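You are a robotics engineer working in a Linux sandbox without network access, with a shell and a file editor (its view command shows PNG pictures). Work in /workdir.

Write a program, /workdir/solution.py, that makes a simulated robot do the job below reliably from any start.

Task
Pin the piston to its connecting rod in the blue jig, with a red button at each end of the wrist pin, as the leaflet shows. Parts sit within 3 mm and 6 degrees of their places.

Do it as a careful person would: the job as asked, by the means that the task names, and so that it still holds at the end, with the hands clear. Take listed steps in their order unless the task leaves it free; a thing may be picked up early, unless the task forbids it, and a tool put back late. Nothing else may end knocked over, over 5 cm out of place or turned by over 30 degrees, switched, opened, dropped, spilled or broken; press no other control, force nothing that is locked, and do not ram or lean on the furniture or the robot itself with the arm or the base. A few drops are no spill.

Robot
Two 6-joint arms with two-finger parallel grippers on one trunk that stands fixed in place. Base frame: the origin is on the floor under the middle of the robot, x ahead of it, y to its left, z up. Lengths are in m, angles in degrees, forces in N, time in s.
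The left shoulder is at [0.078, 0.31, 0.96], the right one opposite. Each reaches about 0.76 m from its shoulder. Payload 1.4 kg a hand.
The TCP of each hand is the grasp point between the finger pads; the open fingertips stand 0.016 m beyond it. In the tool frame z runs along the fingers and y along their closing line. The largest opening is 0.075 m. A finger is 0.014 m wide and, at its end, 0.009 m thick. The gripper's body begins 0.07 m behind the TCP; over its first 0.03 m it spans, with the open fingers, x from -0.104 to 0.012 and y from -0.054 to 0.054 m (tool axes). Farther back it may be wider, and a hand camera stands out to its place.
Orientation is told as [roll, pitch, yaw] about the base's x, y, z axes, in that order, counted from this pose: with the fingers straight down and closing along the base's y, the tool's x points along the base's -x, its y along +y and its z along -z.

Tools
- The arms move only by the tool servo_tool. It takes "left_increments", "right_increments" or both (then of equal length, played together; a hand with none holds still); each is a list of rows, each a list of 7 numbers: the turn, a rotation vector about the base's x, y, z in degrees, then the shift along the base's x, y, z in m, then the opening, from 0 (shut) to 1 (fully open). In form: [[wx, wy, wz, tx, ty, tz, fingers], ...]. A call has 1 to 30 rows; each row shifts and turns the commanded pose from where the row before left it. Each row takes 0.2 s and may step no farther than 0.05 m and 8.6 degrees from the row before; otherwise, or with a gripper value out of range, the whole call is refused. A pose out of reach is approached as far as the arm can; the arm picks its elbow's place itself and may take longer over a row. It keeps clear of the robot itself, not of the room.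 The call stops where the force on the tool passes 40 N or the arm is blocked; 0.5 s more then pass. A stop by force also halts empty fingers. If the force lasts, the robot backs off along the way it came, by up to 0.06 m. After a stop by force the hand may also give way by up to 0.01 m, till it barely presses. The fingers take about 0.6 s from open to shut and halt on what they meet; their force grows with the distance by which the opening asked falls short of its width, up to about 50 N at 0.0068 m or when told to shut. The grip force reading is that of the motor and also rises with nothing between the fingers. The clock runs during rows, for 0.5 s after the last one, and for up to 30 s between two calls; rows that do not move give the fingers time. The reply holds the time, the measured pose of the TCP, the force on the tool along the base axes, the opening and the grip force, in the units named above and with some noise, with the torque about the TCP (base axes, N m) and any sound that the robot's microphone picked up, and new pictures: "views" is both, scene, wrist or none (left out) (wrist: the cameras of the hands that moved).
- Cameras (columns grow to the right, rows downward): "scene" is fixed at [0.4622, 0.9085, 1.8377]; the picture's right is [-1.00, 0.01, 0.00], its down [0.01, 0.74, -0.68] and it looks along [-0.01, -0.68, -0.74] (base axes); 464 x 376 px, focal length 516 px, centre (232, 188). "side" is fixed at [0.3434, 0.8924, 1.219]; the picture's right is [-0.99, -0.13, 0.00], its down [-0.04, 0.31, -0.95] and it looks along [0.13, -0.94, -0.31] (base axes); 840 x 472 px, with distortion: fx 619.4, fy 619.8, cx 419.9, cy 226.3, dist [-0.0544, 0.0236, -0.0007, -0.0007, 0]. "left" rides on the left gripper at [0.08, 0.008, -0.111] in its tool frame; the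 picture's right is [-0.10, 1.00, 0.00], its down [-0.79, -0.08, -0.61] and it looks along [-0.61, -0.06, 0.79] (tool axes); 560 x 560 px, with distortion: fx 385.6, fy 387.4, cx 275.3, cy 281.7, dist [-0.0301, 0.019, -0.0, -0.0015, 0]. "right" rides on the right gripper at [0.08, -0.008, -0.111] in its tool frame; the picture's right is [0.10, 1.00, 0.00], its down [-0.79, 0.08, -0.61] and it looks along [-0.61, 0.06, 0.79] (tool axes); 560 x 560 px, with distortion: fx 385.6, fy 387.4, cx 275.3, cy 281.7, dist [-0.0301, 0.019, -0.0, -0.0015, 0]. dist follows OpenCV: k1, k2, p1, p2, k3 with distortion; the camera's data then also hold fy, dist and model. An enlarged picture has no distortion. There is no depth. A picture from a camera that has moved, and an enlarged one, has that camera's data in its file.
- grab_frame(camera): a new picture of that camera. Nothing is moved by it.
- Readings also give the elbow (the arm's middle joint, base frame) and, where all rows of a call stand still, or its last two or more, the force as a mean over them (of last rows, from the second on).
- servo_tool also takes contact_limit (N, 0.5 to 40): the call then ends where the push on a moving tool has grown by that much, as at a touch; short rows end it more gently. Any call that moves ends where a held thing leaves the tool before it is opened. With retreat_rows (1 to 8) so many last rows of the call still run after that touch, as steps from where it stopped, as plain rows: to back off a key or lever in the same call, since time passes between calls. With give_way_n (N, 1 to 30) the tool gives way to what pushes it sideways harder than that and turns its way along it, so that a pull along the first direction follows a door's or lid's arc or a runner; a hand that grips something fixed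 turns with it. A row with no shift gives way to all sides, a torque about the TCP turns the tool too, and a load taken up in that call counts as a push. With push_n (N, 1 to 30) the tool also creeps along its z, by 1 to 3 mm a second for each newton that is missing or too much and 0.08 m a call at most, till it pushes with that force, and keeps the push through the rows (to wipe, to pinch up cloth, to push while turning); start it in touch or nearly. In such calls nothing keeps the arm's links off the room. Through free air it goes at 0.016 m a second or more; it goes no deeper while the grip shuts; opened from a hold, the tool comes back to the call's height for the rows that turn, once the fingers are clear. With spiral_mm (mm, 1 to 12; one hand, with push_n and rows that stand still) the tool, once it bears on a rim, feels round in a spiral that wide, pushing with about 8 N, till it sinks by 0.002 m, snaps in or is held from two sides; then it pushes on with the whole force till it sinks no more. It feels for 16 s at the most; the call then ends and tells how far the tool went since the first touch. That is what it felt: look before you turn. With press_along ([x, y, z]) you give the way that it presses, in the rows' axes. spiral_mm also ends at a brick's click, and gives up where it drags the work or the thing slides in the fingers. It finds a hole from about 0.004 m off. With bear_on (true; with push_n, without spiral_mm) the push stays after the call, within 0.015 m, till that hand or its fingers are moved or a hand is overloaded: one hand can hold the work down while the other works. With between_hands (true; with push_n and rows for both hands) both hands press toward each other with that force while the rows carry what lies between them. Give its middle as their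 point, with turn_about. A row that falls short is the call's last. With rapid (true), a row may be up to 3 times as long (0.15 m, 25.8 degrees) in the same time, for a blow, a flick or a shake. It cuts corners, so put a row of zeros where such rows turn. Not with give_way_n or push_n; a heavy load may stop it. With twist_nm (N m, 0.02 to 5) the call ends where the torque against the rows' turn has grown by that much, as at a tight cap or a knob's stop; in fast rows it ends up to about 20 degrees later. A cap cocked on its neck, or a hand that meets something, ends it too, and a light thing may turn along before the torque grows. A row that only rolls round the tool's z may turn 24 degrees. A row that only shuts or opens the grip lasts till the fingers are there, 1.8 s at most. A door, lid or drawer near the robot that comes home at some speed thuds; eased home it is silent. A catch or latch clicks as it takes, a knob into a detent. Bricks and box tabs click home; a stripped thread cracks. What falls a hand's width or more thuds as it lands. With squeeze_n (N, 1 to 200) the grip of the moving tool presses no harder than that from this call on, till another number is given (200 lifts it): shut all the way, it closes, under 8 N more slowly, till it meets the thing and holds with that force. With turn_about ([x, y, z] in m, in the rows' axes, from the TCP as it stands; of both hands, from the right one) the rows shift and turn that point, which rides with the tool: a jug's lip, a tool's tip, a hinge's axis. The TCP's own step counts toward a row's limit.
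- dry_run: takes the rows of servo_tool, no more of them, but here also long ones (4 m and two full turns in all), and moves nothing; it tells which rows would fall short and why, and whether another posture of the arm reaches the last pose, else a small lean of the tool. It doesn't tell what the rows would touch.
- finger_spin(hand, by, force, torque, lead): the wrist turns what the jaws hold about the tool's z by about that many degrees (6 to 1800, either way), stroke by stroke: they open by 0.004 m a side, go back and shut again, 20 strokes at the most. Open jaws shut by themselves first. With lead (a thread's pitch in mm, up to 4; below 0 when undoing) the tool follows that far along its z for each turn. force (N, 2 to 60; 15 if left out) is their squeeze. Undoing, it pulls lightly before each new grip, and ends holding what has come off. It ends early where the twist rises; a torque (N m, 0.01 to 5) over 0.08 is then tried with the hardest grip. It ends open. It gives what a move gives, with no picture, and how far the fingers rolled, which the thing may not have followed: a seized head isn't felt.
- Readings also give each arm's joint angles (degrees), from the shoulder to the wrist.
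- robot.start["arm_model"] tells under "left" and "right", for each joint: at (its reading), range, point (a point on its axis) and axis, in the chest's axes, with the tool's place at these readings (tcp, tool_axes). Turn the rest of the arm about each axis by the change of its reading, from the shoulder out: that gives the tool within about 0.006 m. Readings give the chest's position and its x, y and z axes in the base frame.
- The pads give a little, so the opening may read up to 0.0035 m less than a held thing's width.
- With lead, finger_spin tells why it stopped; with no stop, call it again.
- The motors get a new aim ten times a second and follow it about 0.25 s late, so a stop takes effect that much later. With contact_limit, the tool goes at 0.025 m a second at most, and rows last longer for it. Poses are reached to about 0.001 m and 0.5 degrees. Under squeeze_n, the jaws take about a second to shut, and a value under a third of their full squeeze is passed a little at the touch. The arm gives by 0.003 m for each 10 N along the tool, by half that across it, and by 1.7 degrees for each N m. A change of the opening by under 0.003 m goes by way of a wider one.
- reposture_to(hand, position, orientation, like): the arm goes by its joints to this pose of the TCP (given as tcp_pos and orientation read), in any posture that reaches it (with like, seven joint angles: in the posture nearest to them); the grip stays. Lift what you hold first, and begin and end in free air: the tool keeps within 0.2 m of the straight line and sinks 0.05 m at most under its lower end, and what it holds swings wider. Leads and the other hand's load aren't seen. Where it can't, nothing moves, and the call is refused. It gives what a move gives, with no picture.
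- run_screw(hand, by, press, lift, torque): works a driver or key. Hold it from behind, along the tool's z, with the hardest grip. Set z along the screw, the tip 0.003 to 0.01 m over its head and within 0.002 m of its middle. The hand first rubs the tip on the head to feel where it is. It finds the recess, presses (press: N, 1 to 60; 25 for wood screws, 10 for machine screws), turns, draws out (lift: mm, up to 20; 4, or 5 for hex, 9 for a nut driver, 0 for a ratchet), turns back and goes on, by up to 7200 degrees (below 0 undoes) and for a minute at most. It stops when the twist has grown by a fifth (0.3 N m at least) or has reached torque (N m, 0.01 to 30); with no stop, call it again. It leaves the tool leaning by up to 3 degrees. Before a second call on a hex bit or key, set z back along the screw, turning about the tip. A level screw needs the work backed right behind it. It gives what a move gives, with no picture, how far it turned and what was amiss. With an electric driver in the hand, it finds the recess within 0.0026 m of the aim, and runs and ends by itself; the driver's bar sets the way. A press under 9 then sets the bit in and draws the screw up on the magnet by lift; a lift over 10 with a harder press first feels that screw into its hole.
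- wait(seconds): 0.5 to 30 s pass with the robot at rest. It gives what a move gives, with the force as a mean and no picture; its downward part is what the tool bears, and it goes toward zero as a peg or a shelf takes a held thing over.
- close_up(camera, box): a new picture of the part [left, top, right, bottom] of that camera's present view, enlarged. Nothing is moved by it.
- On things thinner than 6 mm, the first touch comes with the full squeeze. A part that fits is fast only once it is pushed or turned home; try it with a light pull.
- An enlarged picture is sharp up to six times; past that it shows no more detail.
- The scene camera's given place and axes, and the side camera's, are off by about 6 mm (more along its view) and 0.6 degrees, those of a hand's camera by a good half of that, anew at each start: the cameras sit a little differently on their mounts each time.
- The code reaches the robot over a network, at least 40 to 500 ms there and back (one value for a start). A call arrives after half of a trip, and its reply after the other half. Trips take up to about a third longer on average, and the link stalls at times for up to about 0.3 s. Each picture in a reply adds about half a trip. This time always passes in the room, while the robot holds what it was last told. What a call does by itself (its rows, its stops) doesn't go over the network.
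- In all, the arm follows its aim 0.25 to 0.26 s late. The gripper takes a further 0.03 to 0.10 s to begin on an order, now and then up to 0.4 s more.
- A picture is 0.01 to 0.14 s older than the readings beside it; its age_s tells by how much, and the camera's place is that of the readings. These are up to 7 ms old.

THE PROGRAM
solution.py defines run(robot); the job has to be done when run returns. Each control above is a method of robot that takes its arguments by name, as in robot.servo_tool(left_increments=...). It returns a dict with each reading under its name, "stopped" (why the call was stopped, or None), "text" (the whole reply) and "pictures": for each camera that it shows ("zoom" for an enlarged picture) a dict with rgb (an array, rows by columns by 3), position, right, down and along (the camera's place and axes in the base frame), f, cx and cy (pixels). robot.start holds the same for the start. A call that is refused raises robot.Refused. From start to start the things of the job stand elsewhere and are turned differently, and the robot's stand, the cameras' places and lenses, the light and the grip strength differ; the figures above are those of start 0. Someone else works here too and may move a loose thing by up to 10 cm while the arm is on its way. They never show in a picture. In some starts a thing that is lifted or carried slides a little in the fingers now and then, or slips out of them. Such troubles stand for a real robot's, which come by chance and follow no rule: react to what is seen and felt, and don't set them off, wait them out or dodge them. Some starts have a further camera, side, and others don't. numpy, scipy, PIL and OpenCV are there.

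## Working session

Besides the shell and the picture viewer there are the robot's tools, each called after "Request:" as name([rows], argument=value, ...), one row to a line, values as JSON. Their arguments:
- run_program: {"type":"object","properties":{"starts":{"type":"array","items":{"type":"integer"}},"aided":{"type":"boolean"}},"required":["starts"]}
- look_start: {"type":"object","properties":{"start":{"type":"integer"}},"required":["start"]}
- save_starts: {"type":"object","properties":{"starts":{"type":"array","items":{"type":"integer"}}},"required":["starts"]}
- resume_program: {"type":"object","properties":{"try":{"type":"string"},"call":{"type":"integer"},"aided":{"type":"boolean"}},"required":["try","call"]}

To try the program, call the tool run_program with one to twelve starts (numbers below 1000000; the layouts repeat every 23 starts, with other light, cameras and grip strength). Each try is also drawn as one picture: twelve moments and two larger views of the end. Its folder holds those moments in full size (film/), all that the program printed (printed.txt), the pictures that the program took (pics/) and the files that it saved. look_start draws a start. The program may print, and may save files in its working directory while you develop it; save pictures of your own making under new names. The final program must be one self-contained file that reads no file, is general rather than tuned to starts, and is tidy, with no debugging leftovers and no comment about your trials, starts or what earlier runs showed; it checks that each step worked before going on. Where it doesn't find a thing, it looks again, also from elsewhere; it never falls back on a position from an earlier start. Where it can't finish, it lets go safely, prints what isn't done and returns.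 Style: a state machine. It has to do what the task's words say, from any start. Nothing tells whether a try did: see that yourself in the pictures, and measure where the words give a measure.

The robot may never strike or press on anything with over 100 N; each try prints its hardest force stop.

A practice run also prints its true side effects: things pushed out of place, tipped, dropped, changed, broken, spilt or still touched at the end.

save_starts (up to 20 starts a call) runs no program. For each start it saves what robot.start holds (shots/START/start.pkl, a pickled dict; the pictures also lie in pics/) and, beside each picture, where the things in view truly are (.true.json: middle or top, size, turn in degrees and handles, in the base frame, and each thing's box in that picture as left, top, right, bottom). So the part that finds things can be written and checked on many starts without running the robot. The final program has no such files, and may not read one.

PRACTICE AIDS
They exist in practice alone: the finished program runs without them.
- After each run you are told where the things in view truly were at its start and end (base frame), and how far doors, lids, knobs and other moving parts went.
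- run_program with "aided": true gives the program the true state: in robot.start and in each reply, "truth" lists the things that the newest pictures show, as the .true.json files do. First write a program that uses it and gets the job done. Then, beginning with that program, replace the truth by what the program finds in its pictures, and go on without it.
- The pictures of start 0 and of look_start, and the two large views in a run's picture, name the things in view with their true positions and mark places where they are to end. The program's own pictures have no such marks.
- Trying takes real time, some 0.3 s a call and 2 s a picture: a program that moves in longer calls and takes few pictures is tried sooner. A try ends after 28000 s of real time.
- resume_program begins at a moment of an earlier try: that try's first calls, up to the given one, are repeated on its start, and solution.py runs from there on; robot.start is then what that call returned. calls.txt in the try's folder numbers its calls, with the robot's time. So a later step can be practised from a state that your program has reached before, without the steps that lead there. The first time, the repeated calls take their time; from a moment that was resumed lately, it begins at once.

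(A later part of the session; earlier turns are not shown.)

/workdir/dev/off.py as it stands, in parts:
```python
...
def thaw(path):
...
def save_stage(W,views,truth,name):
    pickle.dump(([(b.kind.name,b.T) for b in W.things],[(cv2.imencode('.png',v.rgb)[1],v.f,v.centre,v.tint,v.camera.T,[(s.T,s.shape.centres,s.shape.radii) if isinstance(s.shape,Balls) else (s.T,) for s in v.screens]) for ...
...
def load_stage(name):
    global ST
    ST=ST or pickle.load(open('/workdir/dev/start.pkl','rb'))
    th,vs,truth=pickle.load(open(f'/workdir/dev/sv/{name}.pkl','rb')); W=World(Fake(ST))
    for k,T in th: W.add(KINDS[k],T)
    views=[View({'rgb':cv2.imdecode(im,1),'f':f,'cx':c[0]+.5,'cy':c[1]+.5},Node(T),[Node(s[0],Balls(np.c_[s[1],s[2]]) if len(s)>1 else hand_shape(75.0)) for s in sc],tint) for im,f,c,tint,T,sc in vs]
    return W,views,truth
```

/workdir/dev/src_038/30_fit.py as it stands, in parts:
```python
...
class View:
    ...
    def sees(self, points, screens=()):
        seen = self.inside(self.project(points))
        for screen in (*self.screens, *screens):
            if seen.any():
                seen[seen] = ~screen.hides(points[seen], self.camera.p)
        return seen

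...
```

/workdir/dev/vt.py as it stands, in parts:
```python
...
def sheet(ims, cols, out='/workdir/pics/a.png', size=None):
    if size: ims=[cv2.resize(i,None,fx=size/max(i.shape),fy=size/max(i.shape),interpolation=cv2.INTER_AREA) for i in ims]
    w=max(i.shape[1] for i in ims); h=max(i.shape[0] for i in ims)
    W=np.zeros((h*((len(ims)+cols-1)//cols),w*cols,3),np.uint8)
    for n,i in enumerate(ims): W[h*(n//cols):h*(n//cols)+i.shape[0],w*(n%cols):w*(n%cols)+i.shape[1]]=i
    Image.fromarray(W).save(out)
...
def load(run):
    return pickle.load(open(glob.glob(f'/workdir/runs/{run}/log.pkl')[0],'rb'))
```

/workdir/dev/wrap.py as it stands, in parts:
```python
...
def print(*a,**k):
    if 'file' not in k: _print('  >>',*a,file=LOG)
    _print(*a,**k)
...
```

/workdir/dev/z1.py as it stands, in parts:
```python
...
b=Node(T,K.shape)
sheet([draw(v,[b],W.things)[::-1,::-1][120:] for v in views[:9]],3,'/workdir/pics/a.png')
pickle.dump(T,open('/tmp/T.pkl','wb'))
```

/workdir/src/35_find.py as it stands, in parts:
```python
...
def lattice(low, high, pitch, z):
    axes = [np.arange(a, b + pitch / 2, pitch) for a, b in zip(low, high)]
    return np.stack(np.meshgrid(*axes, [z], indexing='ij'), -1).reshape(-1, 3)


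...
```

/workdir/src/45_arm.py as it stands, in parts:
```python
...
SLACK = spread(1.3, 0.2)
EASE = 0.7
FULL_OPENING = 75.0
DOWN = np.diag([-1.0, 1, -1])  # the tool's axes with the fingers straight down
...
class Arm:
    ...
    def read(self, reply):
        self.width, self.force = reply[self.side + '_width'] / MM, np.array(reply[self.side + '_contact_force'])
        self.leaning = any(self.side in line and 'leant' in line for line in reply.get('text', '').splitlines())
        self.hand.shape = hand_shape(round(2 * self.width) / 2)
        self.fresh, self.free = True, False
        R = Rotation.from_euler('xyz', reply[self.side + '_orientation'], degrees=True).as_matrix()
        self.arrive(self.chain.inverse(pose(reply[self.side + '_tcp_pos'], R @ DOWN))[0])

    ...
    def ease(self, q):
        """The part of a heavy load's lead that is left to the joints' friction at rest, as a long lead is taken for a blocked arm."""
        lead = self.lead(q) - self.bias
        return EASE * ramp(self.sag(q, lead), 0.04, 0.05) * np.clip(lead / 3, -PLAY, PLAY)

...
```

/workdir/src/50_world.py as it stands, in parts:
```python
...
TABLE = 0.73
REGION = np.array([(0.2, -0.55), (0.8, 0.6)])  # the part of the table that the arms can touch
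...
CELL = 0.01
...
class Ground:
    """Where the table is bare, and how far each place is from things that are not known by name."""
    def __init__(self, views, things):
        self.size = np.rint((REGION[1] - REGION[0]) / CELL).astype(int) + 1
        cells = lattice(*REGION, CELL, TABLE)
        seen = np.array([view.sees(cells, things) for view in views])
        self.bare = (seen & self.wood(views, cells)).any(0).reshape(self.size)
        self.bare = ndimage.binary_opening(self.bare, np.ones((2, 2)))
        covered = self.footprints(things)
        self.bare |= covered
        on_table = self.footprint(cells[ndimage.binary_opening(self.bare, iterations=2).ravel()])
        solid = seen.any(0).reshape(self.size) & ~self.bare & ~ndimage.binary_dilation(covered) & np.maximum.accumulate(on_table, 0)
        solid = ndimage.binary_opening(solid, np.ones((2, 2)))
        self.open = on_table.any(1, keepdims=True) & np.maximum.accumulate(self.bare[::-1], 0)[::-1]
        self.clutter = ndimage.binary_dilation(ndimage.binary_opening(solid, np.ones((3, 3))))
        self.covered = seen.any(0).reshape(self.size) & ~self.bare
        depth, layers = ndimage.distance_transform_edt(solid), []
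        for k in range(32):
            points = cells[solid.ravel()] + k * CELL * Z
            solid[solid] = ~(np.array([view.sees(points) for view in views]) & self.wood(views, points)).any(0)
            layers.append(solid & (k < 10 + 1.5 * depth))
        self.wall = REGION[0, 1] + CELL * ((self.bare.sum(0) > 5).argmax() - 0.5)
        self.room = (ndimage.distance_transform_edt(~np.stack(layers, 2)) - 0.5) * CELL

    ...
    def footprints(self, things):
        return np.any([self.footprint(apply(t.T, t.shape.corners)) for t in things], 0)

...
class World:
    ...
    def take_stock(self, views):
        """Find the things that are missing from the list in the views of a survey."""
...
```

```bash
cd /workdir; cat src/70_job.py
```

```text
# ---------------------------------------------------------------- the job

class Step:
    """One picture of the leaflet. Lengths are in mm, from the part's final place back along its way in.

    The part's nose meets its hole at the depth mouth, shy of the jig's back stop, and the fingers open at the depth release."""

    def __init__(self, text, kind, in_piston, height, way, nose, mouth, release, leeway, shy=0.0):
        self.text, self.kind, self.in_piston, self.way = text, kind, in_piston, way
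        self.height, self.nose, self.mouth, self.release, self.shy = np.array([height, nose, mouth, release, shy]) * MM
        self.leeway = np.array(leeway) * MM


STEPS = [Step('the first button on the peg', BUTTON, False, 24, Z, 9, 8.9, 0, (5, 5, 2.2)),
         Step('the piston over that button', PISTON, False, 64.8, Z, 49.8, 18, 0, (5, 5, 3), 1.6),
         Step('the rod between the bosses', ROD, True, 0, X, 0, 36.4, 0, (2, 2, 3)),
         Step('the pin through piston and rod', PIN, True, -0.3, Z, 31.5, 81.6, 42, (5, 5, 21)),
         Step('the second button on the pin', BUTTON, True, 40.2, Z, 9, 18.6, 13.5, (5, 5, 2))]
ON_THE_EYE = 0.043  # the depth at which the pin is held up by a rod that is out of line
PATIENCE = 10  # setbacks that are borne in one step


class Job:
    """A state machine: each state is a method that returns the next one."""

    def __init__(self, robot):
        self.world = World(robot)
        self.planner = Planner(self.world)
        self.fitted, self.part, self.stuck_pin, self.arm = [], None, None, self.world.arms[0]
        self.leg = self.taken_at = self.left_at = None
        self.shunned, self.lookouts, self.reviewed = [], [], False
        self.surveys = self.pushes = self.parkings = self.fumbles = 0
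        self.setbacks = [0] * (len(STEPS) + 1)

    def run(self, state):
        while state:
            state = self.attempt(state)

    def attempt(self, state):
        try:
            return state()
        except (Setback, self.world.robot.Refused, np.linalg.LinAlgError) as trouble:
            print(f'Setback: {trouble}.')
            self.setbacks[len(self.fitted)] += 1
            if state == self.finish or max(self.setbacks) > PATIENCE + 2:
                return self.report
            return self.give_up if max(self.setbacks) >= PATIENCE else self.recover

    @property
    def step(self):
        return STEPS[len(self.fitted)]

    def place(self, step, depth=0.0):
        """Where the step's part belongs, drawn back by depth."""
        T = jig = self.world.jig.T
        if step.in_piston:
            T = nearest(PISTON, jig, self.fitted[1].T)
        return pose(apply(T, step.height * Z), (jig if step.kind is ROD else T)[:3, :3]) @ pose(depth * step.way)

    def offset(self, step, part):
        """How far the part still has to go, how far its nose is off its way, and its tilt."""
        goal = self.place(step)
        T = inv(goal) @ nearest(step.kind, goal, part.T)
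        nose = apply(T, -step.nose * step.way) + step.nose * step.way
        depth = nose @ step.way
        return depth, nose - depth * step.way, np.degrees(np.linalg.norm(rotvec(T[:3, :3])))

    def inserted(self):
        depth, aside, _ = self.offset(self.step, self.part)
        return depth < self.step.mouth + 0.003 and np.linalg.norm(aside) < (0.04 if self.part.kind is ROD else 0.01)

    def gauge(self, step, part, views):
        """How far a part that was let go in the bore still has to sink."""
        part.value = self.place(step)
        self.world.correct(views)
        self.world.likeliest(part, [self.place(step, depth) for depth in np.arange(0, step.mouth, 0.0015)], views)
        return self.offset(step, part)[0]

    def capped(self, views):
        """Whether a button fills the top of the bore."""
        points = apply(self.place(STEPS[-1]), ring(circle(0.007, 8), STEPS[-1].nose))
        return any(view.sample(view.colour('red'), view.project(points)).mean() > 0.6 for view in views)

    def accept(self):
        self.part.fitted = True
        self.fitted.append(self.part)
        self.parkings, self.pushes, self.shunned, self.lookouts = 0, 0, [], []

    def route(self, part):
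        step = self.step
        entry = self.place(step, step.mouth + 0.012)[:3, 3] - self.place(step, step.release)[:3, 3]
        return self.planner.route(part, self.place(step, step.release), entry, self.shunned)

    # ------------------------------------------------------------ moves and looks

    def take_stance(self, arm, spot):
        q = arm.solve(stance(arm, *spot))[0]
        if abs(arm.q - q).max() > 0.05:
            arm.follow(self.planner.way(arm, q)[0] if self.world.ground else [q], opening=FULL_OPENING)

    def go(self, arm, q, opening=None):
        """Take the arm to a joint position through free air, with the other arm out of the way."""
        other = self.world.other(arm)
        stations, lack = self.planner.way(arm, q)
        if lack > 0.004 and other.held is None:
            self.take_stance(other, REST)
            stations, lack = self.planner.way(arm, q)
        if lack > 0.025:
            raise Setback(f'the {arm.side} arm has no free way')
        arm.follow(stations, 30 if arm.held is None else 22, opening)

    def go_to(self, arm, T, opening=None):
        q, margin = arm.solve(T)
        if margin < 0:
            raise Setback(f'the {arm.side} arm cannot reach its aim')
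        self.go(arm, q, opening)

    def see(self, *views):
        part, before = self.part, self.part.value
        self.world.doubt(part)
        if part in self.world.look(*views):
            raise Setback(f'the {part.kind.name} is not where it was expected')
        if part.parent and np.linalg.norm(gap(before, nearest(part.kind, before, part.value))[3:]) > np.radians(18):
            raise Setback(f'the {part.kind.name} has turned in the fingers')

    def post(self, arm, busy):
        """Aim a free hand's camera at the place where the part goes in, each time from a new side."""
        step = self.step
        depth, dip = (0.024, 58) if step.kind is ROD else (step.mouth - step.nose, 22)
        points = apply(self.place(step, depth), np.vstack([ring(circle(0.014, 6), z) for z in (0.002, 0.012)]))
        lookout = self.planner.lookout(arm, points, busy, self.lookouts[-2:], dip)
        if lookout is not None:
            self.go(arm, lookout, FULL_OPENING)
            self.lookouts.append(arm.camera.p)

    def post_lookout(self, busy):
        """Have the other hand watch while the working arm goes through its busy positions."""
        self.post(self.world.other(self.arm), busy)
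        self.see(*map(self.world.picture, self.world.arms))

    def close_ups(self):
        """Both hands' pictures of the place where the part goes in."""
        step = self.step
        focus, radius = (0.07, 0.13) if step.kind is ROD else (step.mouth - step.nose, 0.085)
        return [self.world.picture(arm, self.place(step, focus)[:3, 3], radius) for arm in self.world.arms]

    def watch(self):
        self.see(*self.close_ups())
        return self.offset(self.step, self.part)

    def aim(self, depth, shy=0.0):
        """The hand's pose that has the part on its way at this depth."""
        return nearest(self.part.kind, self.part.T, self.place(self.step, depth) @ pose(shy * X)) @ inv(self.part.value)

    def advance(self, depth, force=0.0, shy=0.0):
        """Bring the part to a depth, and press it on with a force if it is held up there."""
        step, part = self.step, self.part
        way = self.place(step)[:3, :3] @ step.way
        self.arm.nudge(self.aim(depth, shy), -force * way, apply(inv(self.arm.hand.T), part.p - step.nose * way))
        return self.watch()

    def line_up(self, depth, tolerance):
        """Hold the part freely on its way at a depth."""
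        step = self.step
        for _ in range(5):
            self.arm.nudge(self.aim(depth, step.shy))
            reached, aside, tilt = self.watch()
            if np.linalg.norm(aside - step.shy * X + (reached - depth) * (step.way == X)) < tolerance and tilt < 1.5:
                break

    def back_off(self, arm, distance=HOVER):
        joints, margins = arm.solve(np.array([backed(arm.hand.T, d * distance) for d in (0.4, 1)]))
        arm.follow(joints[margins > 0] if (margins > 0).any() else [arm.q], 12)

    def rest_part(self):
        """Leave the part's weight to what lies under it."""
        self.arm.bearing = False
        self.arm.set_fingers(0)

    def let_go(self):
        arm, part = self.arm, self.part
        self.rest_part()
        T, self.left_at, self.reviewed = part.T, arm.hand.T, False
        arm.set_fingers(min(round(arm.width) + 12, FULL_OPENING))
        arm.held = None
        self.world.set_down(part, T, spread(2, 3))
        self.back_off(arm)

    # ------------------------------------------------------------ states

    def survey(self):
        """Look over the table with both hands' cameras."""
        world, views = self.world, []
        for arm in sorted(world.arms, key=lambda arm: arm is not self.arm):
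            self.take_stance(arm, REST)
        for arm in world.arms:
            for spot in SURVEYS[self.surveys % len(SURVEYS)]:
                self.take_stance(arm, spot)
                views.append(world.snapshot(arm))
            self.take_stance(arm, REST)
        self.surveys += 1
        world.take_stock(views)
        complete = sum(thing.kind.weight > 0 for thing in world.things) == len(STEPS)
        return self.choose if complete or self.surveys > 1 else self.survey

    def choose(self):
        if len(self.fitted) == len(STEPS):
            return self.finish
        parts = [part for part in self.world.all(self.step.kind) if not part.fitted]
        self.part = max(parts, key=lambda part: abs(part.T[2, 2]), default=None)
        if self.part is None:
            raise Setback(f'no {self.step.kind.name} was found')
        return self.fetch

    def fetch(self):
        world, part = self.world, self.part
        arm, grip, planned, _ = self.route(part)[0]
        self.arm = arm
        self.go_to(arm, backed(planned @ grip.T, HOVER), grip.opening)
        for distance in (0.018, 0, 0, 0, 0):
            self.see(world.picture(arm))
            seen = nearest(part.kind, planned, part.T)
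            change, miss = gap(planned, seen), gap(arm.hand.T, seen @ grip.T)
            if np.linalg.norm(change[:3]) > 0.02 or np.linalg.norm(change[3:]) > 0.25:
                raise Setback(f'the {part.kind.name} has moved')
            if (abs(miss[:3] @ arm.hand.T[:3, :3]) < np.array([1.5, 2.5, 1.5]) * MM).all():
                break
            arm.nudge(backed(seen @ grip.T, distance))
        arm.set_fingers(0)
        if abs(arm.width + 1.5 - grip.width) > 5:
            self.shunned.append((arm, planned @ grip.T))
            arm.set_fingers(grip.opening)
            raise Setback(f'the fingers missed the {part.kind.name}')
        self.taken_at, self.fumbles, self.pushes = arm.hand.T, 0, 0
        world.take(arm, part, seen, grip.T)
        if part.kind is ROD and self.inserted():
            self.post_lookout([arm.q])
            return self.coax if self.stuck_pin else self.centre
        arm.follow([arm.solve(moved(arm.hand.T, d * Z))[0] for d in (0.02, HOVER)], 10)
        return self.carry

    def carry(self):
        self.see(self.world.picture(self.arm))
        legs = self.route(self.part)
        self.leg = legs[0]
        return self.park if len(legs) > 1 else self.present

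    def park(self):
        """Put the part down on the table so as to take it anew."""
        arm, part, T = self.arm, self.part, self.leg[3]
        self.go_to(arm, moved(T, HOVER * Z) @ inv(part.value))
        for height in (0.015, 0.002):
            self.see(self.world.picture(arm))
            arm.nudge(moved(nearest(part.kind, part.T, T), height * Z) @ inv(part.value))
        arm.bearing = False
        arm.press(-2 * Z)
        self.let_go()
        self.parkings += 1
        if self.parkings > 4:
            raise Setback(f'the {part.kind.name} has to be put down again and again')
        self.see(self.world.picture(arm))
        return self.fetch

    def present(self):
        """Bring the part before its place, under the eye of the other arm."""
        arm, part, step = self.arm, self.part, self.step
        twin = inv(self.place(step, step.release)) @ self.leg[3]
        hands = [self.place(step, depth) @ twin @ inv(part.value) for depth in (step.mouth + 0.016, step.release)]
        hands.insert(0, moved(hands[0], 0.025 * Z))
        busy = list(arm.solve(np.array(hands))[0])
        self.go(arm, busy[0])
        self.post_lookout(busy)
        self.watch()
        self.line_up(step.mouth + 0.012, 3 * MM)
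        return self.slide if step.kind is ROD else self.enter

    def enter(self):
        """Set the part's nose into its hole."""
        step = self.step
        for force in (1.5, 2, 3, 5):
            self.line_up(step.mouth + 0.005, 1.1 * MM)
            for shy in (step.shy, 0):
                depth, aside, _ = self.advance(step.mouth - 0.001, force, shy)
                sunk, off = step.mouth - depth, np.linalg.norm(aside)
                if sunk > 2.8 * MM and off < 2.2 * MM or force > 1.5 and sunk > 1.5 * MM and off < 1.2 * MM:
                    return self.lower
        raise Setback(f'the {step.kind.name} did not find its way in')

    def lower(self):
        step, force = self.step, 0.0
        depth = self.offset(step, self.part)[0]
        while depth > step.release + (0.003 if step.release else 0.0015):
            last, aim = depth, max(depth - 0.016, step.release)
            depth = self.advance(aim, force + (aim == step.release))[0]
            force += 2 * (last - depth < 0.003)
            if force > 8:
                if step.release and depth < step.mouth - (step.mouth - step.release) / 3:
                    break
                raise Setback(f'the {step.kind.name} is stuck')
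        self.let_go()
        return self.check

    def slide(self):
        """Bring the rod's eye between the bosses."""
        self.line_up(self.step.mouth + 0.005, 1.1 * MM)
        for depth in (0.026, 0.012):
            self.line_up(depth, 3 * MM)
        return self.centre

    def centre(self):
        """Lay the rod down with its eye in line with the piston's bore."""
        for _ in range(4):
            self.arm.bearing = True
            self.line_up(0, 1.1 * MM)
            self.rest_part()
            depth, aside, _ = self.watch()
            if np.hypot(depth, aside[1]) < 1.2 * MM:
                break
        self.let_go()
        return self.check

    def coax(self):
        """Move the rod about under the pin that stands on it, till the pin drops through its eye."""
        for shift in np.vstack([(0, 0), circle(1.8, 6), circle(3.4, 9)]) * MM:
            self.arm.nudge(moved(self.aim(0), [*shift, 0]), 0 * Z)
            if self.gauge(STEPS[3], self.stuck_pin, self.close_ups()) < ON_THE_EYE - 0.008:
                break
        self.let_go()
        self.accept()
        self.part, self.stuck_pin = self.stuck_pin, None
        return self.check

    def check(self):
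        step, part, views = self.step, self.part, self.close_ups()
        if step.release:
            self.gauge(step, part, views)
        self.world.doubt(part)
        lost = part in self.world.look(*views) and not step.release
        depth, aside, tilt = self.offset(step, part)
        leeway = step.leeway * (1 + 0.25 * self.setbacks[len(self.fitted)] * (step.kind is ROD))
        absent = step is STEPS[-1] and not self.capped(views)
        sits = not (lost or absent) and (abs(aside + depth * step.way) < leeway).all() and tilt < 5
        if not (sits or self.reviewed) and (self.pushes or absent or not step.release):
            return self.review
        if part.kind is PIN and self.pushes > 1 and abs(depth - ON_THE_EYE) < 0.007:
            self.stuck_pin, part.fitted = part, True
            self.fitted.pop().fitted = False
            raise Setback('the pin stands on the rod')
        if absent:
            self.world.forget(part)
            raise Setback('no button shows at the top of the bore')
        if step.release and self.pushes < (3 if not sits else step is STEPS[-1]):
            return self.push
        if sits:
            self.accept()
            return self.choose
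        if step is STEPS[-1]:
            return self.finish
        self.shunned.append((self.arm, self.left_at))
        raise Setback(f'the {part.kind.name} does not sit right')

    def review(self):
        """Look at a part that seems amiss from another side before doing anything about it."""
        self.reviewed = True
        self.post(self.arm, [self.world.other(self.arm).q])
        self.world.correct([self.world.picture(self.arm)])
        return self.check

    def push(self):
        """Press the part home with the shut fingertips."""
        arm, step, R = self.arm, self.step, self.left_at[:3, :3]
        tip = min(np.array([(6.5, 0, 16), (-9, 0, 16)]) * MM, key=lambda corner: R[2] @ corner)

        def above(height):
            top = self.offset(step, self.part)[0] + step.nose
            return pose(self.place(step, top + height)[:3, 3] - R @ tip, R)

        if self.reviewed:
            self.go_to(arm, above(HOVER))
        self.pushes, self.reviewed = self.pushes + 1, False
        arm.set_fingers(0)
        for height in (0.015, 0.004):
            arm.nudge(above(height))
            self.world.correct(self.close_ups())
        arm.nudge(above(0), -3 * Z, tip)
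        arm.press(-(3 + 3 * self.pushes) * Z, tip)
        arm.press((0, 0, 0))
        self.back_off(arm)
        arm.set_fingers(FULL_OPENING / 2)
        return self.check

    def recover(self):
        """Get the hand into free air and see where the work can go on."""
        arm, part = self.arm, self.part
        if arm.held:
            arm.set_fingers(0)
            if self.stuck_pin or arm.width < 4 and self.inserted():
                self.let_go()
                return self.choose if self.stuck_pin else self.check
            if arm.width < 4:
                arm.held, arm.bearing = None, False
                self.world.forget(part)
        if arm.held:
            arm.bearing, self.fumbles = True, self.fumbles + 1
            if self.inserted():
                arm.nudge(self.aim(self.step.mouth + 0.012), 0 * Z)
            self.back_off(arm, 0.02)
            return self.carry if self.fumbles < 3 else self.put_back
        if self.world.ground and self.planner.clearance(arm.balls(arm.q)) < 0.025:
            self.back_off(arm, 0.035)
        if part in self.world.things and part.missing:
            self.world.forget(part)
        return self.choose if part in self.world.things else self.survey

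    def put_back(self):
        """Return the part to where it was taken from, by touch."""
        arm = self.arm
        self.go_to(arm, moved(self.taken_at, HOVER * Z))
        arm.bearing = False
        arm.nudge(moved(self.taken_at, 0.01 * Z), -3 * Z)
        self.let_go()
        self.shunned.append((arm, self.taken_at))
        self.world.forget(self.part)
        return self.survey if max(self.setbacks) < PATIENCE else self.finish

    def give_up(self):
        if self.arm.held and (self.arm.width < 4 or self.inserted()):
            self.let_go()
        return self.put_back if self.arm.held else self.finish

    def finish(self):
        """Take both hands clear of the work."""
        for arm in sorted(self.world.arms, key=lambda arm: arm is not self.arm):
            self.take_stance(arm, REST)
        return self.report

    def report(self):
        left = [step.text for step in STEPS[len(self.fitted):]]
        print('Not done: ' + '; '.join(left) + '.' if left else 'The piston is pinned to its rod, with a button at each end.')


def run(robot):
    job = Job(robot)
    job.run(job.survey)
```

```bash
cd /workdir; cat dev/off.py; cat dev/wrap.py | head -150; ls runs/044_start215 | head -30; cat dev/w1.py; cat dev/u11.py
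```

```text
exec(open('/workdir/dev/v.py').read())
cv2.setNumThreads(1)
KINDS={k.name:k for k in (JIG,CRADLE,STRIP,PISTON,ROD,PIN,BUTTON)}
class Fake:
    n=0; truth=[]
    def __init__(s,st=None): s.start=st
    def grab_frame(s,camera): return s.rep
class Un(pickle.Unpickler):
    def persistent_load(s,p):
        return {'robot':lambda:s.robot,'kind':lambda n:KINDS[n],'shape':lambda n:KINDS[n].shape,'class':lambda n:globals()[n],'fwd':lambda:None,'step':lambda i:STEPS[i]}[p[0]](*p[1:])
def thaw(path):
    path=glob.glob(path)[0]
    u=Un(open(path,'rb')); u.robot=Fake(pickle.load(open((glob.glob(os.path.dirname(path)+'/start.pkl')+['/workdir/dev/start.pkl'])[0],'rb'))); o,state,n=u.load()
    job,views=o if isinstance(o,tuple) else (o,[])
    for a in job.world.arms:
        a.joints.forward=functools.lru_cache(maxsize=32)(a.chain.forward)
    for nd in job.world.belief.nodes+[x for v in views for x in [v.camera,*v.screens]]:
        for c in nd.chain():
            if isinstance(c,Joints): c.forward=c.owner.forward
    for v in views: v.rgb=cv2.imdecode(v.rgb,1); v.unexplained=np.ones(v.rgb.shape[:2],np.float32)
    fresh=Job(u.robot)
    for k,v in fresh.__dict__.items(): job.__dict__.setdefault(k,v)
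    for k,v in fresh.world.__dict__.items(): job.world.__dict__.setdefault(k,v)
    return job,views
def survey_data(n,which=0):
    """world, views, truth for start n"""
    if n<104:
        st,shots,LL,RL=load(f'01[45]_start{n}'); R=Fake(st); W=World(R); views=[]
        for cam,qL,qR,rL,rR,rep in shots[-8:]:
            W.arms[0].read(rL); W.arms[1].read(rR); R.rep=rep; views.append(W.snapshot(W.arms[cam=='right']))
        tr=[t for s in shots for t in s[-1]['truth']]
    else:
        d=sorted(glob.glob(f'/workdir/runs/*_start{n}/sv_*.pkl'))[0].rsplit('/',1)[0]
        job,views=thaw(sorted(glob.glob(d+'/sv_*.pkl'))[which]); W=job.world
        tr=[t for _,ts in json.load(open(d+'/truth.json')) for t in ts]
    return W,views,list({(t['name'],tuple(np.round(t['centre'],2))):t for t in tr}.values())
def terr(b,truth):
    c=apply(b.T,[{PISTON:-0.0085,ROD:0.0835}.get(b.kind,0),0,0]); ts=[np.array(x['centre']) for x in truth if x['name'].endswith(b.kind.name)]
    return min((c-x for x in ts),key=np.linalg.norm)*1e3 if ts else None
def save_stage(W,views,truth,name):
    pickle.dump(([(b.kind.name,b.T) for b in W.things],[(cv2.imencode('.png',v.rgb)[1],v.f,v.centre,v.tint,v.camera.T,[(s.T,s.shape.centres,s.shape.radii) if isinstance(s.shape,Balls) else (s.T,) for s in v.screens]) for v in views],truth),open(f'/workdir/dev/sv/{name}.pkl','wb'))
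ST=None
def load_stage(name):
    global ST
    ST=ST or pickle.load(open('/workdir/dev/start.pkl','rb'))
    th,vs,truth=pickle.load(open(f'/workdir/dev/sv/{name}.pkl','rb')); W=World(Fake(ST))
    for k,T in th: W.add(KINDS[k],T)
    views=[View({'rgb':cv2.imdecode(im,1),'f':f,'cx':c[0]+.5,'cy':c[1]+.5},Node(T),[Node(s[0],Balls(np.c_[s[1],s[2]]) if len(s)>1 else hand_shape(75.0)) for s in sc],tint) for im,f,c,tint,T,sc in vs]
    return W,views,truth


# ================================================================ development only
import pickle, json, os, time, traceback, io
cv2.setNumThreads(1)
np.set_printoptions(precision=1, suppress=True, linewidth=200)
U6=np.array([1e3,1e3,1e3,57.3,57.3,57.3])
OPT=OPTIONS
T0=time.time()
LOG=open('log.txt','w',buffering=1)
def log(*a): print(*a,file=LOG)
class Proxy:
    all_truth=[]
    def __init__(s,robot): s.r,s.start,s.n,s.Refused,s.truth,s.t=robot,robot.start,0,robot.Refused,[],0
    def __getattr__(s,name):
        f=getattr(s.r,name)
        def call(**kw):
            s.n+=1; rep=f(**kw); s.t=rep.get('t',s.t); s.last=rep
            if rep.get('pictures') and 'truth' in rep: s.truth=s.truth[-12:]+[(s.n,t) for t in rep['truth']]; s.all_truth.append((s.n,rep['truth']))
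            if rep.get('stopped') or 'sound' in rep and rep['sound']: log('   !!',s.n,rep.get('stopped'),rep.get('sound'))
            if name in ('servo_tool','wait'):
                odd=[l for l in rep['text'].split('\n') if l and not l.startswith(('t:','left_','right_','chest','left joints allow','stops so far','right joints allow','truth'))]
                if odd: log('   TEXT',s.n,' | '.join(odd)[:400])
            return rep
        return call
KINDS={k.name:k for k in (JIG,CRADLE,STRIP,PISTON,ROD,PIN,BUTTON)}
class Pk(pickle.Pickler):
    def persistent_id(s,o):
        if isinstance(o,Proxy): return ('robot',)
        if isinstance(o,Kind): return ('kind',o.name)
        if isinstance(o,Step): return ('step',STEPS.index(o))
        if isinstance(o,Shape):
            for k in KINDS.values():
                if k.shape is o: return ('shape',k.name)
        if isinstance(o,type) and globals().get(o.__name__) is o and o.__module__==Job.__module__: return ('class',o.__name__)
        if isinstance(o,functools._lru_cache_wrapper): return ('fwd',)
class Un(pickle.Unpickler):
    def persistent_load(s,p):
        return {'robot':lambda:s.robot,'kind':lambda n:KINDS[n],'shape':lambda n:KINDS[n].shape,'class':lambda n:globals()[n],'fwd':lambda:None,'step':lambda i:STEPS[i]}[p[0]](*p[1:])
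def thaw(path,robot):
    u=Un(open(path,'rb')); u.robot=robot; job,state,n=u.load()
    robot.start=pickle.load(open(os.path.dirname(path)+'/start.pkl','rb')); robot.n=n
    for a in job.world.arms: a.joints.forward=functools.lru_cache(maxsize=32)(a.chain.forward)
    fresh=Job(robot)
    for k,v in fresh.__dict__.items(): job.__dict__.setdefault(k,v)
    if isinstance(job.setbacks,int): job.setbacks=[0]*6
    for t in job.world.things: t.__dict__.setdefault('missing',False)
    if job.world.ground: job.world.ground.__dict__.setdefault('wall',REGION[0, 1] + CELL * ((job.world.ground.bare.sum(0) > 5).argmax() - 0.5))
    for k,v in fresh.world.__dict__.items(): job.world.__dict__.setdefault(k,v)
    for a,b in zip(job.world.arms,fresh.world.arms):
        for k,v in b.__dict__.items(): a.__dict__.setdefault(k,v)
    return job,state
def overlay(view,things,extra=()):
    im=view.rgb.copy()
    for b in (*things,*extra):
        o=Outline(view,b,things,500)
        for u in np.rint(o.pixels).astype(int): im[u[1],u[0]]=(0,255,0) if b in things else (255,255,0)
    return im
def true_err(W,b):
    R=W.robot; c=apply(b.T,[{PISTON:-0.0085,ROD:0.0835}.get(b.kind,0),0,0]); ts=[np.array(x['centre']) for n,x in R.truth if n>=R.n-1 and x['name'].endswith(b.kind.name)]
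    return min((c-x for x in ts),key=np.linalg.norm)*1e3 if ts else None
def wrapm(cls,name):
    def deco(f):
        old=getattr(cls,name); g=lambda s,*a,**k: f(old,s,*a,**k); g.__name__=name; setattr(cls,name,g)
    return deco
def save_views(W,views,tag=''):
    for i,v in enumerate(views): cv2.imwrite(f'v{W.robot.n:03d}_{i}{tag}.jpg',overlay(v,W.things,[a.hand for a in W.arms if a.camera is v.camera])[::-1,::-1,::-1],[1,88])
def keep_look(W,views,tag='lk'):
    raw=[v.rgb for v in views]; mem=[v.memory for v in views]
    for v in views: v.rgb,v.memory,v.unexplained=cv2.imencode('.png',v.rgb)[1],{},None
    with open(f'{tag}_{W.robot.n:03d}.pkl','wb') as f: Pk(f).dump(((JOB,views),None,W.robot.n))
    for v,r,m in zip(views,raw,mem): v.rgb,v.memory,v.unexplained=r,m,np.ones(r.shape[:2],np.float32)
@wrapm(World,'look')
def _(old,W,*views):
    keep_look(W,views); t=time.time(); lost=old(W,*views); save_views(W,views)
    log(f'  look #{W.robot.n} {time.time()-t:.1f}s',' '.join(f'{b.kind.name[:3]}{b.quality:.2f}/{b.shown:.1f}' for b in W.things if getattr(b,'shown',0)>0.05),'LOST '+str([b.kind.name for b in lost]) if lost else '',
        *(['err',true_err(W,JOB.part)] if W.robot.truth and JOB.part else []))
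    return lost
@wrapm(World,'take_stock')
def _(old,W,views):
    keep_look(W,views,'sv'); t=time.time()
    try: old(W,views)
    finally: save_views(W,views,'s')
    log(f'  stock {time.time()-t:.0f}s',*[f'{b.kind.name} {b.p*1e3} up{angle(b.T[:3,2],Z):.0f};' for b in W.things])
@wrapm(Job,'offset')
def _(old,J,step,part):
    r=old(J,step,part); log(f'    offset depth {r[0]*1e3:.1f} (mouth {step.mouth*1e3:.0f}) aside {r[1]*1e3} tilt {r[2]:.1f}'); return r
def tell(T):
    z=T[:3,2]; return '(%.2f %.2f lean %.0f to %.0f%s)'%(T[0,3],T[1,3],angle(z,-Z),heading(z),'' if T[2,0]<0 else ' back')
@wrapm(Planner,'route')
def _(old,P,*a,**k):
    t=time.time(); legs=old(P,*a,**k); log(f'  route {time.time()-t:.1f}s',' | '.join(f'{a.side[0]} w{g.width:.0f} {tell(A@g.T)}->{tell(B@g.T)}' for a,g,A,B in legs)); return legs
@wrapm(Planner,'way')
def _(old,P,arm,q):
    t=time.time(); r=old(P,arm,q); log(f'  way {arm.side[0]} {time.time()-t:.1f}s to {tell(arm.pose_at(q))} n{len(r[0])} lack {r[1]*1e3:.0f}'); return r
@wrapm(Arm,'follow')
def _(old,A,st,*a,**k):
    T=A.pose_at(st[-1]); g0=gap(A.hand.T,T)*U6
    try: old(A,st,*a,**k)
    finally:
        g=gap(A.hand.T,T)*U6; f=k.get('force')
        log(f'  move #{A.robot.n} {A.side[0]} want {g0[:3]} left {g[:3]} {np.linalg.norm(g[3:]):.1f}d bias {np.degrees(A.bias)} F {A.force}',*(['push',np.array(f,float)] if f is not None else []),f'w{A.width:.1f}')
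        DATA.write(json.dumps([A.side,A.q.tolist(),A.aim.tolist(),f is not None,A.held.kind.name if A.bearing else None,A.held.value.tolist() if A.bearing else None,A.force.tolist(),A.robot.last[A.side+'_torque']])+'\n')
DATA=open('moves.txt','w',buffering=1)
@wrapm(Job,'attempt')
def _(old,J,state):
    R=J.world.robot; log(f'== {state.__name__} #{R.n} t={R.t:.0f} cpu={time.process_time():.0f} step {len(J.fitted)}')
    with open(f'cp_{R.n}.pkl','wb') as f: Pk(f).dump((J,state.__name__,R.n))
    if [state.__name__,len(J.fitted)]==OPT.get('stop') or max(J.setbacks)>=OPT.get('setbacks',99) or time.time()-T0>OPT.get('minutes',999)*60: return None
    return old(J,state)
_print=print
def print(*a,**k):
    if 'file' not in k: _print('  >>',*a,file=LOG)
    _print(*a,**k)
def run(robot):
    global JOB
    R=Proxy(robot)
    try:
        if OPT.get('resume'): JOB,state=thaw(OPT['resume'],R)
        else: JOB,state=Job(R),'survey'
        pickle.dump(R.start,open('start.pkl','wb'))
        if OPT.get('script'): exec(open(OPT['script']).read(),globals())
        else: JOB.run(getattr(JOB,OPT.get('state') or state))
    except Exception: log(traceback.format_exc()); _print(traceback.format_exc()[-600:])
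    json.dump(R.all_truth,open('truth.json','w')); log('end',R.n,R.t,time.process_time())
calls.txt
cp_0.pkl
cp_109.pkl
cp_124.pkl
cp_130.pkl
cp_132.pkl
cp_144.pkl
cp_145.pkl
cp_160.pkl
cp_172.pkl
cp_187.pkl
cp_189.pkl
cp_201.pkl
cp_202.pkl
cp_215.pkl
cp_233.pkl
cp_245.pkl
cp_247.pkl
cp_258.pkl
cp_259.pkl
cp_271.pkl
cp_280.pkl
cp_283.pkl
cp_285.pkl
cp_297.pkl
cp_299.pkl
cp_303.pkl
cp_38.pkl
cp_47.pkl
cp_48.pkl
exec(open('/workdir/dev/v.py').read())
class Fake:
    def __init__(s,st): s.start=st
ST=load('014_start100')[0]
KINDS={k.name:k for k in (JIG,CRADLE,STRIP,PISTON,ROD,PIN,BUTTON)}
def saved(n):
    W=World(Fake(ST)); th,g=pickle.load(open(f'/workdir/dev/world_{n}.pkl','rb'))
    for name,T in th: W.add(KINDS[name],T)
    W.ground=Ground.__new__(Ground); W.ground.__dict__=g; g.setdefault('wall',REGION[0, 1] + CELL * ((g['bare'].sum(0) > 5).argmax() - 0.5))
    return W
def tell(T):
    z=T[:3,2]; return '%.0f%s'%(angle(z,-Z),'' if T[2,0]<0 else 'h')
if __name__=='__main__':
  for n in map(int,sys.argv[1:]):
    W=saved(n); P=Planner(W); J=W.jig.T; print('\n',n,n%23,J[:2,3].round(2),end='')
    B=W.all(BUTTON)
    for things,z,entry,dz in ((B[:1],24,20*Z,0),(W.all(PISTON),64.8,25*Z,0),(W.all(ROD),63.7,50*X,0),(W.all(PIN),64.5,45*Z,40),(B[1:],105,10*Z,13)):
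        if not things: continue
        th=things[0]; t=time.time()
        try:
            legs=P.route(th,J@pose((z+dz)*MM*Z),J[:3,:3]@entry*MM)
            print('  ',th.kind.name[:3],'%.0fs'%(time.time()-t),' | '.join(f'{a.side[0]} w{g.width:.0f} {tell(A@g.T)}>{tell(Bp@g.T)}' for a,g,A,Bp in legs),flush=True,end=';')
        except Setback as e: print('  ',th.kind.name,'%.1fs'%(time.time()-t),e,th.p)
        th.value=J@pose(z*MM*Z)
exec(open('/workdir/dev/off.py').read())
_find=find
def find(v,k,*a,**kw):
    r=_find(v,k,*a,**kw)
    if k is not JIG: Q.append(f'{r[0]:.2f}')
    return r
for a in sys.argv[1:]:
    Q=[]
    n,which=int(a.rstrip('b')),int(a.endswith('b'))
    W,views,truth=survey_data(n,which); t=time.process_time()
    try: W.take_stock(views)
    except Setback as e: print(a,e); continue
    save_stage(W,views,truth,a)
    line=f'{a} L{n%23} {time.process_time()-t:.0f}s'
    for b in W.things:
        os_=[o for o in (Outline(v,b,W.things) for v in views) if len(o)>8]
        for o in os_: o.search(3)
        e=terr(b,truth); e=0 if e is None else np.linalg.norm(e)
        line+=f' | {b.kind.name[:3]} {agreement(os_):.2f}'+(f' WRONG {e:.0f}' if e>22 else '')
    for k,c in ((PISTON,1),(ROD,1),(PIN,1),(BUTTON,2),(CRADLE,1),(STRIP,1)):
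        if len(W.all(k))<c: line+=' | NO '+k.name
    print(line.replace(' 0.',' .'),' find',*[q[1:] for q in Q],flush=True)
    G=W.ground; m=np.dstack([np.clip((G.room<0).sum(2)*20,0,255),G.bare*70+G.open*70,G.footprints(W.things)*255]).astype(np.uint8)[::-1,::-1]
    sheet([draw(v,W.things,W.things)[::-1,::-1][120:] for v in views]+[cv2.resize(m,None,fx=4.8,fy=4.8,interpolation=0)],3,f'/workdir/pics/det_{a}.png')
    if not which: pickle.dump(([(b.kind.name,b.T) for b in W.things],G.__dict__),open(f'/workdir/dev/world_{n}.pkl','wb'))
```

```bash
cd /workdir; export OMP_NUM_THREADS=1; cat > dev/g1.py <<'E'
exec(open('/workdir/dev/off.py').read())
# ground maps of the first survey of some runs: saves stages for quick reuse
for a in sys.argv[1:]:
    d=glob.glob(f'/workdir/runs/{a}*')[0]
    job,views=thaw(sorted(glob.glob(d+'/sv_*.pkl'))[0]); W=job.world
    W.take_stock(views); save_stage(W,views,[],'r'+d.split('start')[1]); print(a,[t.kind.name for t in W.things],flush=True)
E
ls dev/sv; (timeout 550 python3 dev/g1.py 044_start215 044_start207 044_start208 044_start212 044_start214 044_start221 > /tmp/g1a.txt 2>&1 &) ; timeout 550 python3 dev/g1.py 044_start223 044_start225 044_start226 044_start227 044_start228 044_start229; cat /tmp/g1a.txt
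```

```text
100.pkl
101.pkl
102.pkl
103.pkl
104.pkl
104b.pkl
105.pkl
105b.pkl
106.pkl
106b.pkl
107.pkl
107b.pkl
108.pkl
108b.pkl
109.pkl
109b.pkl
110.pkl
110b.pkl
111.pkl
111b.pkl
112.pkl
112b.pkl
113.pkl
113b.pkl
114.pkl
114b.pkl
92.pkl
93.pkl
94.pkl
95.pkl
96.pkl
97.pkl
98.pkl
99.pkl
044_start223 ['jig', 'strip', 'rod', 'piston', 'button', 'button', 'pin']
044_start225 ['jig', 'strip', 'rod', 'piston', 'cradle', 'button', 'button', 'pin']
044_start226 ['jig', 'strip', 'rod', 'piston', 'cradle', 'button', 'button', 'pin']
044_start227 ['jig', 'strip', 'rod', 'piston', 'cradle', 'button', 'button', 'pin']
044_start228 ['jig', 'strip', 'rod', 'piston', 'cradle', 'button', 'button', 'pin']
044_start229 ['jig', 'strip', 'rod', 'piston', 'cradle', 'button', 'button', 'pin']
044_start215 ['jig', 'strip', 'rod', 'piston', 'cradle', 'button', 'button', 'pin']
044_start207 ['jig', 'strip', 'rod', 'piston', 'cradle', 'button', 'button', 'pin']
044_start208 ['jig', 'strip', 'rod', 'piston', 'cradle', 'button', 'button', 'pin']
044_start212 ['jig', 'strip', 'rod', 'piston', 'cradle', 'button', 'button', 'pin']
044_start214 ['jig', 'strip', 'rod', 'piston', 'cradle', 'button', 'button', 'pin']
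044_start221 ['jig', 'strip', 'rod', 'piston', 'cradle', 'button', 'button', 'pin']
```

```bash
cd /workdir; export OMP_NUM_THREADS=1; cat > dev/g2.py <<'E'
exec(open('/workdir/dev/off.py').read())
ims=[]
for a in sys.argv[1:]:
    W,views,_=load_stage(a); G=Ground(views,W.things)
    cells=lattice(*REGION,CELL,TABLE); seen=np.array([v.sees(cells,W.things) for v in views]).any(0).reshape(G.size)
    h=(G.room<0).sum(2); fp=G.footprints(W.things)
    m=np.zeros((*G.size,3),np.uint8); m[G.bare]=(150,130,90); m[G.covered]=(90,90,90); m[h>0]=np.c_[np.clip(120+h[h>0]*12,0,255),0*h[h>0],0*h[h>0]]; m[(h>0)&~seen]=(255,200,0); m[fp]=(0,90,255)
    m=cv2.resize(m[::-1,::-1],None,fx=4,fy=4,interpolation=0); cv2.putText(m,a,(4,236),0,.6,(255,255,255),1); ims.append(m)
sheet(ims,3,'/workdir/pics/a.png')
E
timeout 500 python3 dev/g2.py r215 r207 r208 r212 r214 r221 r223 r225 r226 r227 r228 r229; ls runs/044_start215/film | head -20
```

```text
00_0s.png
01_29s.png
02_64s.png
03_106s.png
04_169s.png
05_221s.png
06_283s.png
07_357s.png
08_448s.png
09_600s.png
10_747s.png
11_893s.png
```

View /workdir/pics/a.png

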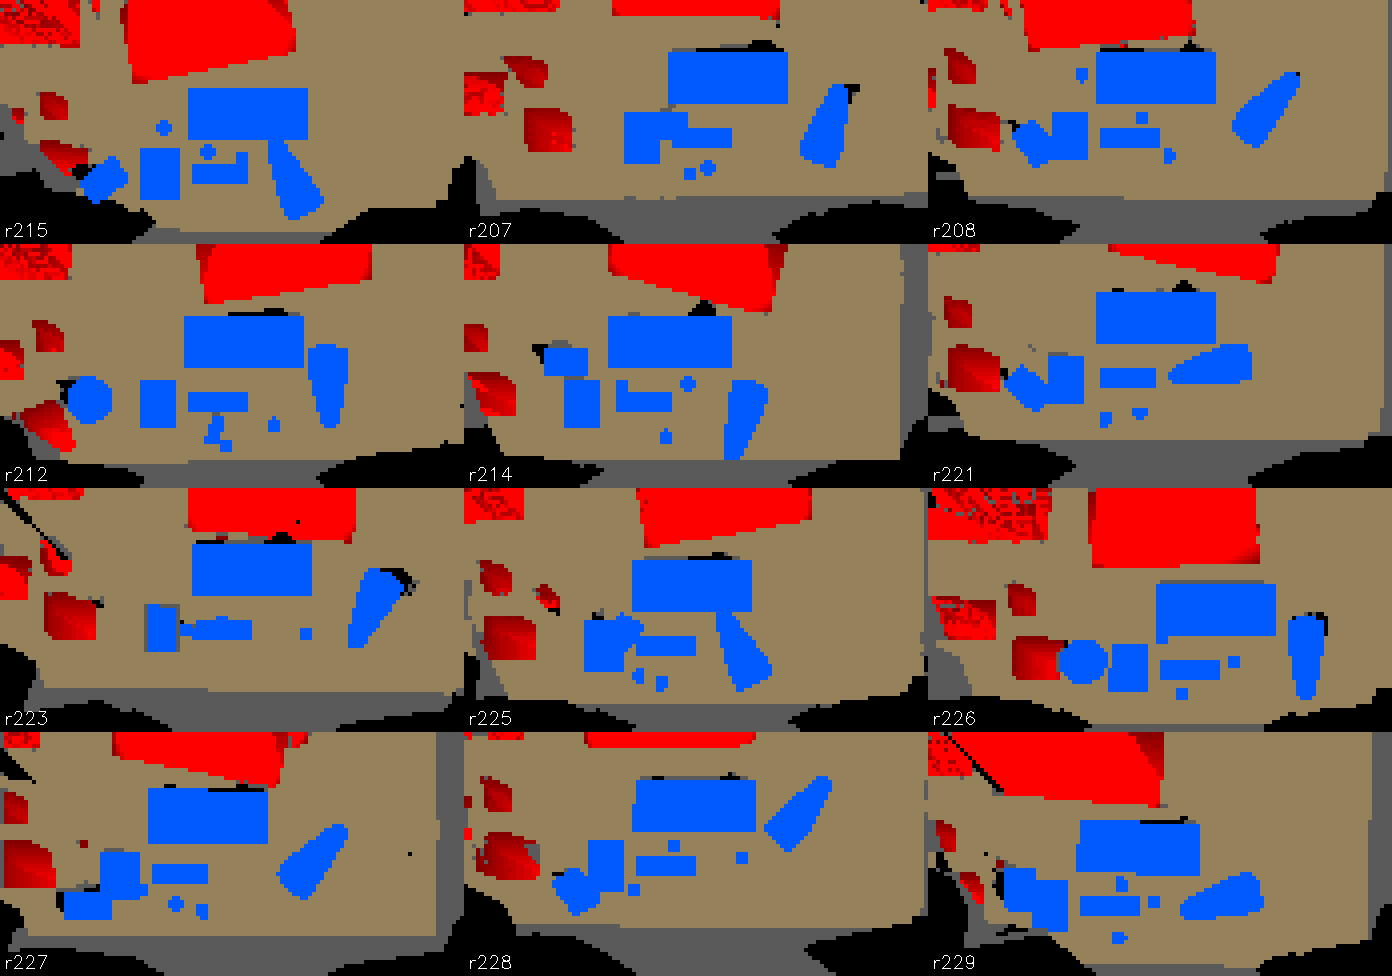

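```bash
cd /workdir; python3 - <<'E'
import json,glob
seen={}
for f in glob.glob('shots/*/pics/*.true.json')+glob.glob('shots/*/*.true.json'):
    d=json.load(open(f)); d=d if isinstance(d,list) else d.get('things',d)
    for t in d:
        seen.setdefault(t['name'],[]).append((t.get('size'),t.get('centre') or t.get('top')))
for k,v in seen.items(): print(k,len(v),v[0], v[-1])
E
ls runs/044_start215/*.png runs/044_start215/*.txt
```

```text
red pin button 208 ([0.023, 0.023, 0.018], [0.331, 0.162, 0.739]) ([0.023, 0.023, 0.018], [0.419, 0.005, 0.739])
forged piston 104 ([0.059, 0.102, 0.102], [0.58, 0.239, 0.781]) ([0.059, 0.102, 0.102], [0.447, 0.343, 0.78])
bushed connecting rod 104 ([0.2, 0.088, 0.024], [0.368, -0.158, 0.742]) ([0.2, 0.088, 0.024], [0.545, -0.243, 0.742])
steel wrist pin 104 ([0.023, 0.023, 0.063], [0.472, 0.071, 0.761]) ([0.023, 0.023, 0.063], [0.517, 0.075, 0.761])
scrap tray 88 ([0.11, 0.09, 0.028], [0.425, 0.43, 0.744]) ([0.11, 0.09, 0.028], [0.475, 0.48, 0.744])
rusty gear 56 ([0.038, 0.037, 0.028], [0.575, 0.47, 0.764]) ([0.038, 0.037, 0.028], [0.625, 0.52, 0.764])
gear carton 36 ([0.055, 0.055, 0.02], [0.575, 0.47, 0.74]) ([0.055, 0.055, 0.02], [0.625, 0.47, 0.74])
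black cover nut 76 ([0.013, 0.015, 0.011], [0.507, 0.577, 0.827]) ([0.013, 0.015, 0.011], [0.575, 0.716, 0.827])
piston leaflet 20 ([0.42, 0.193, 0.265], [0.72, 0.086, 0.863]) ([0.42, 0.193, 0.265], [0.764, -0.14, 0.863])
gold pump cover 20 ([0.111, 0.058, 0.015], [0.575, 0.57, 0.814]) ([0.111, 0.058, 0.015], [0.575, 0.671, 0.814])
blue gear housing 20 ([0.111, 0.058, 0.028], [0.575, 0.57, 0.792]) ([0.111, 0.058, 0.028], [0.575, 0.671, 0.792])
yellow nut driver 4 ([0.029, 0.029, 0.148], [0.545, 0.73, 0.804]) ([0.029, 0.029, 0.148], [0.545, 0.73, 0.804])
runs/044_start215/calls.txt
runs/044_start215/film.png
runs/044_start215/log.txt
runs/044_start215/moves.txt
runs/044_start215/printed.txt
```

View /workdir/runs/044_start215/film/04_169s.png

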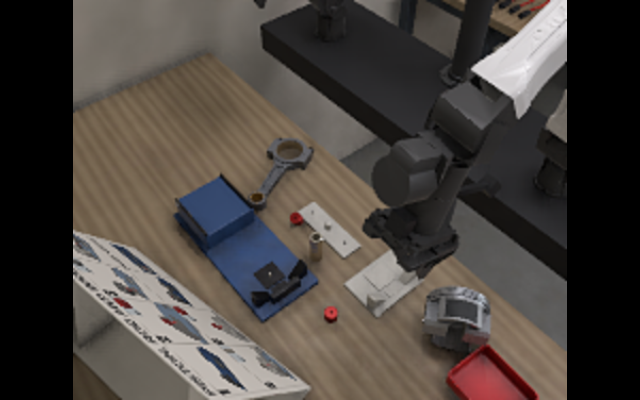

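```bash
cd /workdir; export OMP_NUM_THREADS=1; cp -r src dev/src_045; python3 - <<'E'
import sys; sys.path.insert(0,'dev'); from ed import sub
sub('src/50_world.py',
"""        solid = seen.any(0).reshape(self.size) & ~self.bare & ~ndimage.binary_dilation(covered) & np.maximum.accumulate(on_table, 0)
        solid = ndimage.binary_opening(solid, np.ones((2, 2)))
""","""        unknown = ~self.bare & ~ndimage.binary_dilation(covered)
        solid = ndimage.binary_opening(seen.any(0).reshape(self.size) & unknown & np.maximum.accumulate(on_table, 0), np.ones((2, 2)))
""",
"""        depth, layers = ndimage.distance_transform_edt(solid), []
""","""        depth, layers = ndimage.distance_transform_edt(solid), []
        fringe = ndimage.binary_dilation(self.clutter & solid, np.ones((3, 3)), 9, unknown)  # low clutter may go on where it is hidden
""",
"layers.append(solid & (k < 10 + 1.5 * depth))","layers.append(solid & (k < 10 + 1.5 * depth) | fringe & (k < 4))")
sub('src/45_arm.py',"EASE = 0.7\n","","return EASE * ramp","return 0.7 * ramp")
E
timeout 500 python3 dev/g2.py r215 r207 r208 r212 r214 r221 r223 r225 r226 r227 r228 r229; cat dev/w6.py
```

```text
exec(open('/workdir/dev/w1.py').read().split("if __name__")[0])
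for n in map(int,sys.argv[1:]):
    W=saved(n); P=Planner(W); J=W.jig.T; print(n,'L',n%23,J[:2,3].round(2),end=' ')
    for things,z,entry in ((W.all(PISTON),64.8,25*Z),(W.all(ROD),63.7,50*X)):
        th=things[0]; t=time.time()
        try:
            legs=P.route(th,J@pose(z*MM*Z),J[:3,:3]@entry*MM)
            print(' ',th.kind.name[:3],' | '.join(f'{a.side[0]} w{g.width:.0f} {tell(A@g.T)}>{tell(Bp@g.T)} s{1e3*a.sag(a.solve(Bp@g.T)[0],a.give(a.solve(Bp@g.T)[0],th.kind.weight*Z,apply(inv(g.T),th.kind.balance))):.0f} m{a.solve(Bp@g.T)[1]:.0f}' for a,g,A,Bp in legs),flush=True,end=';')
        except Setback as e: print('  ',th.kind.name,e,th.p,end='')
        th.value=J@pose(z*MM*Z)
    print()
```

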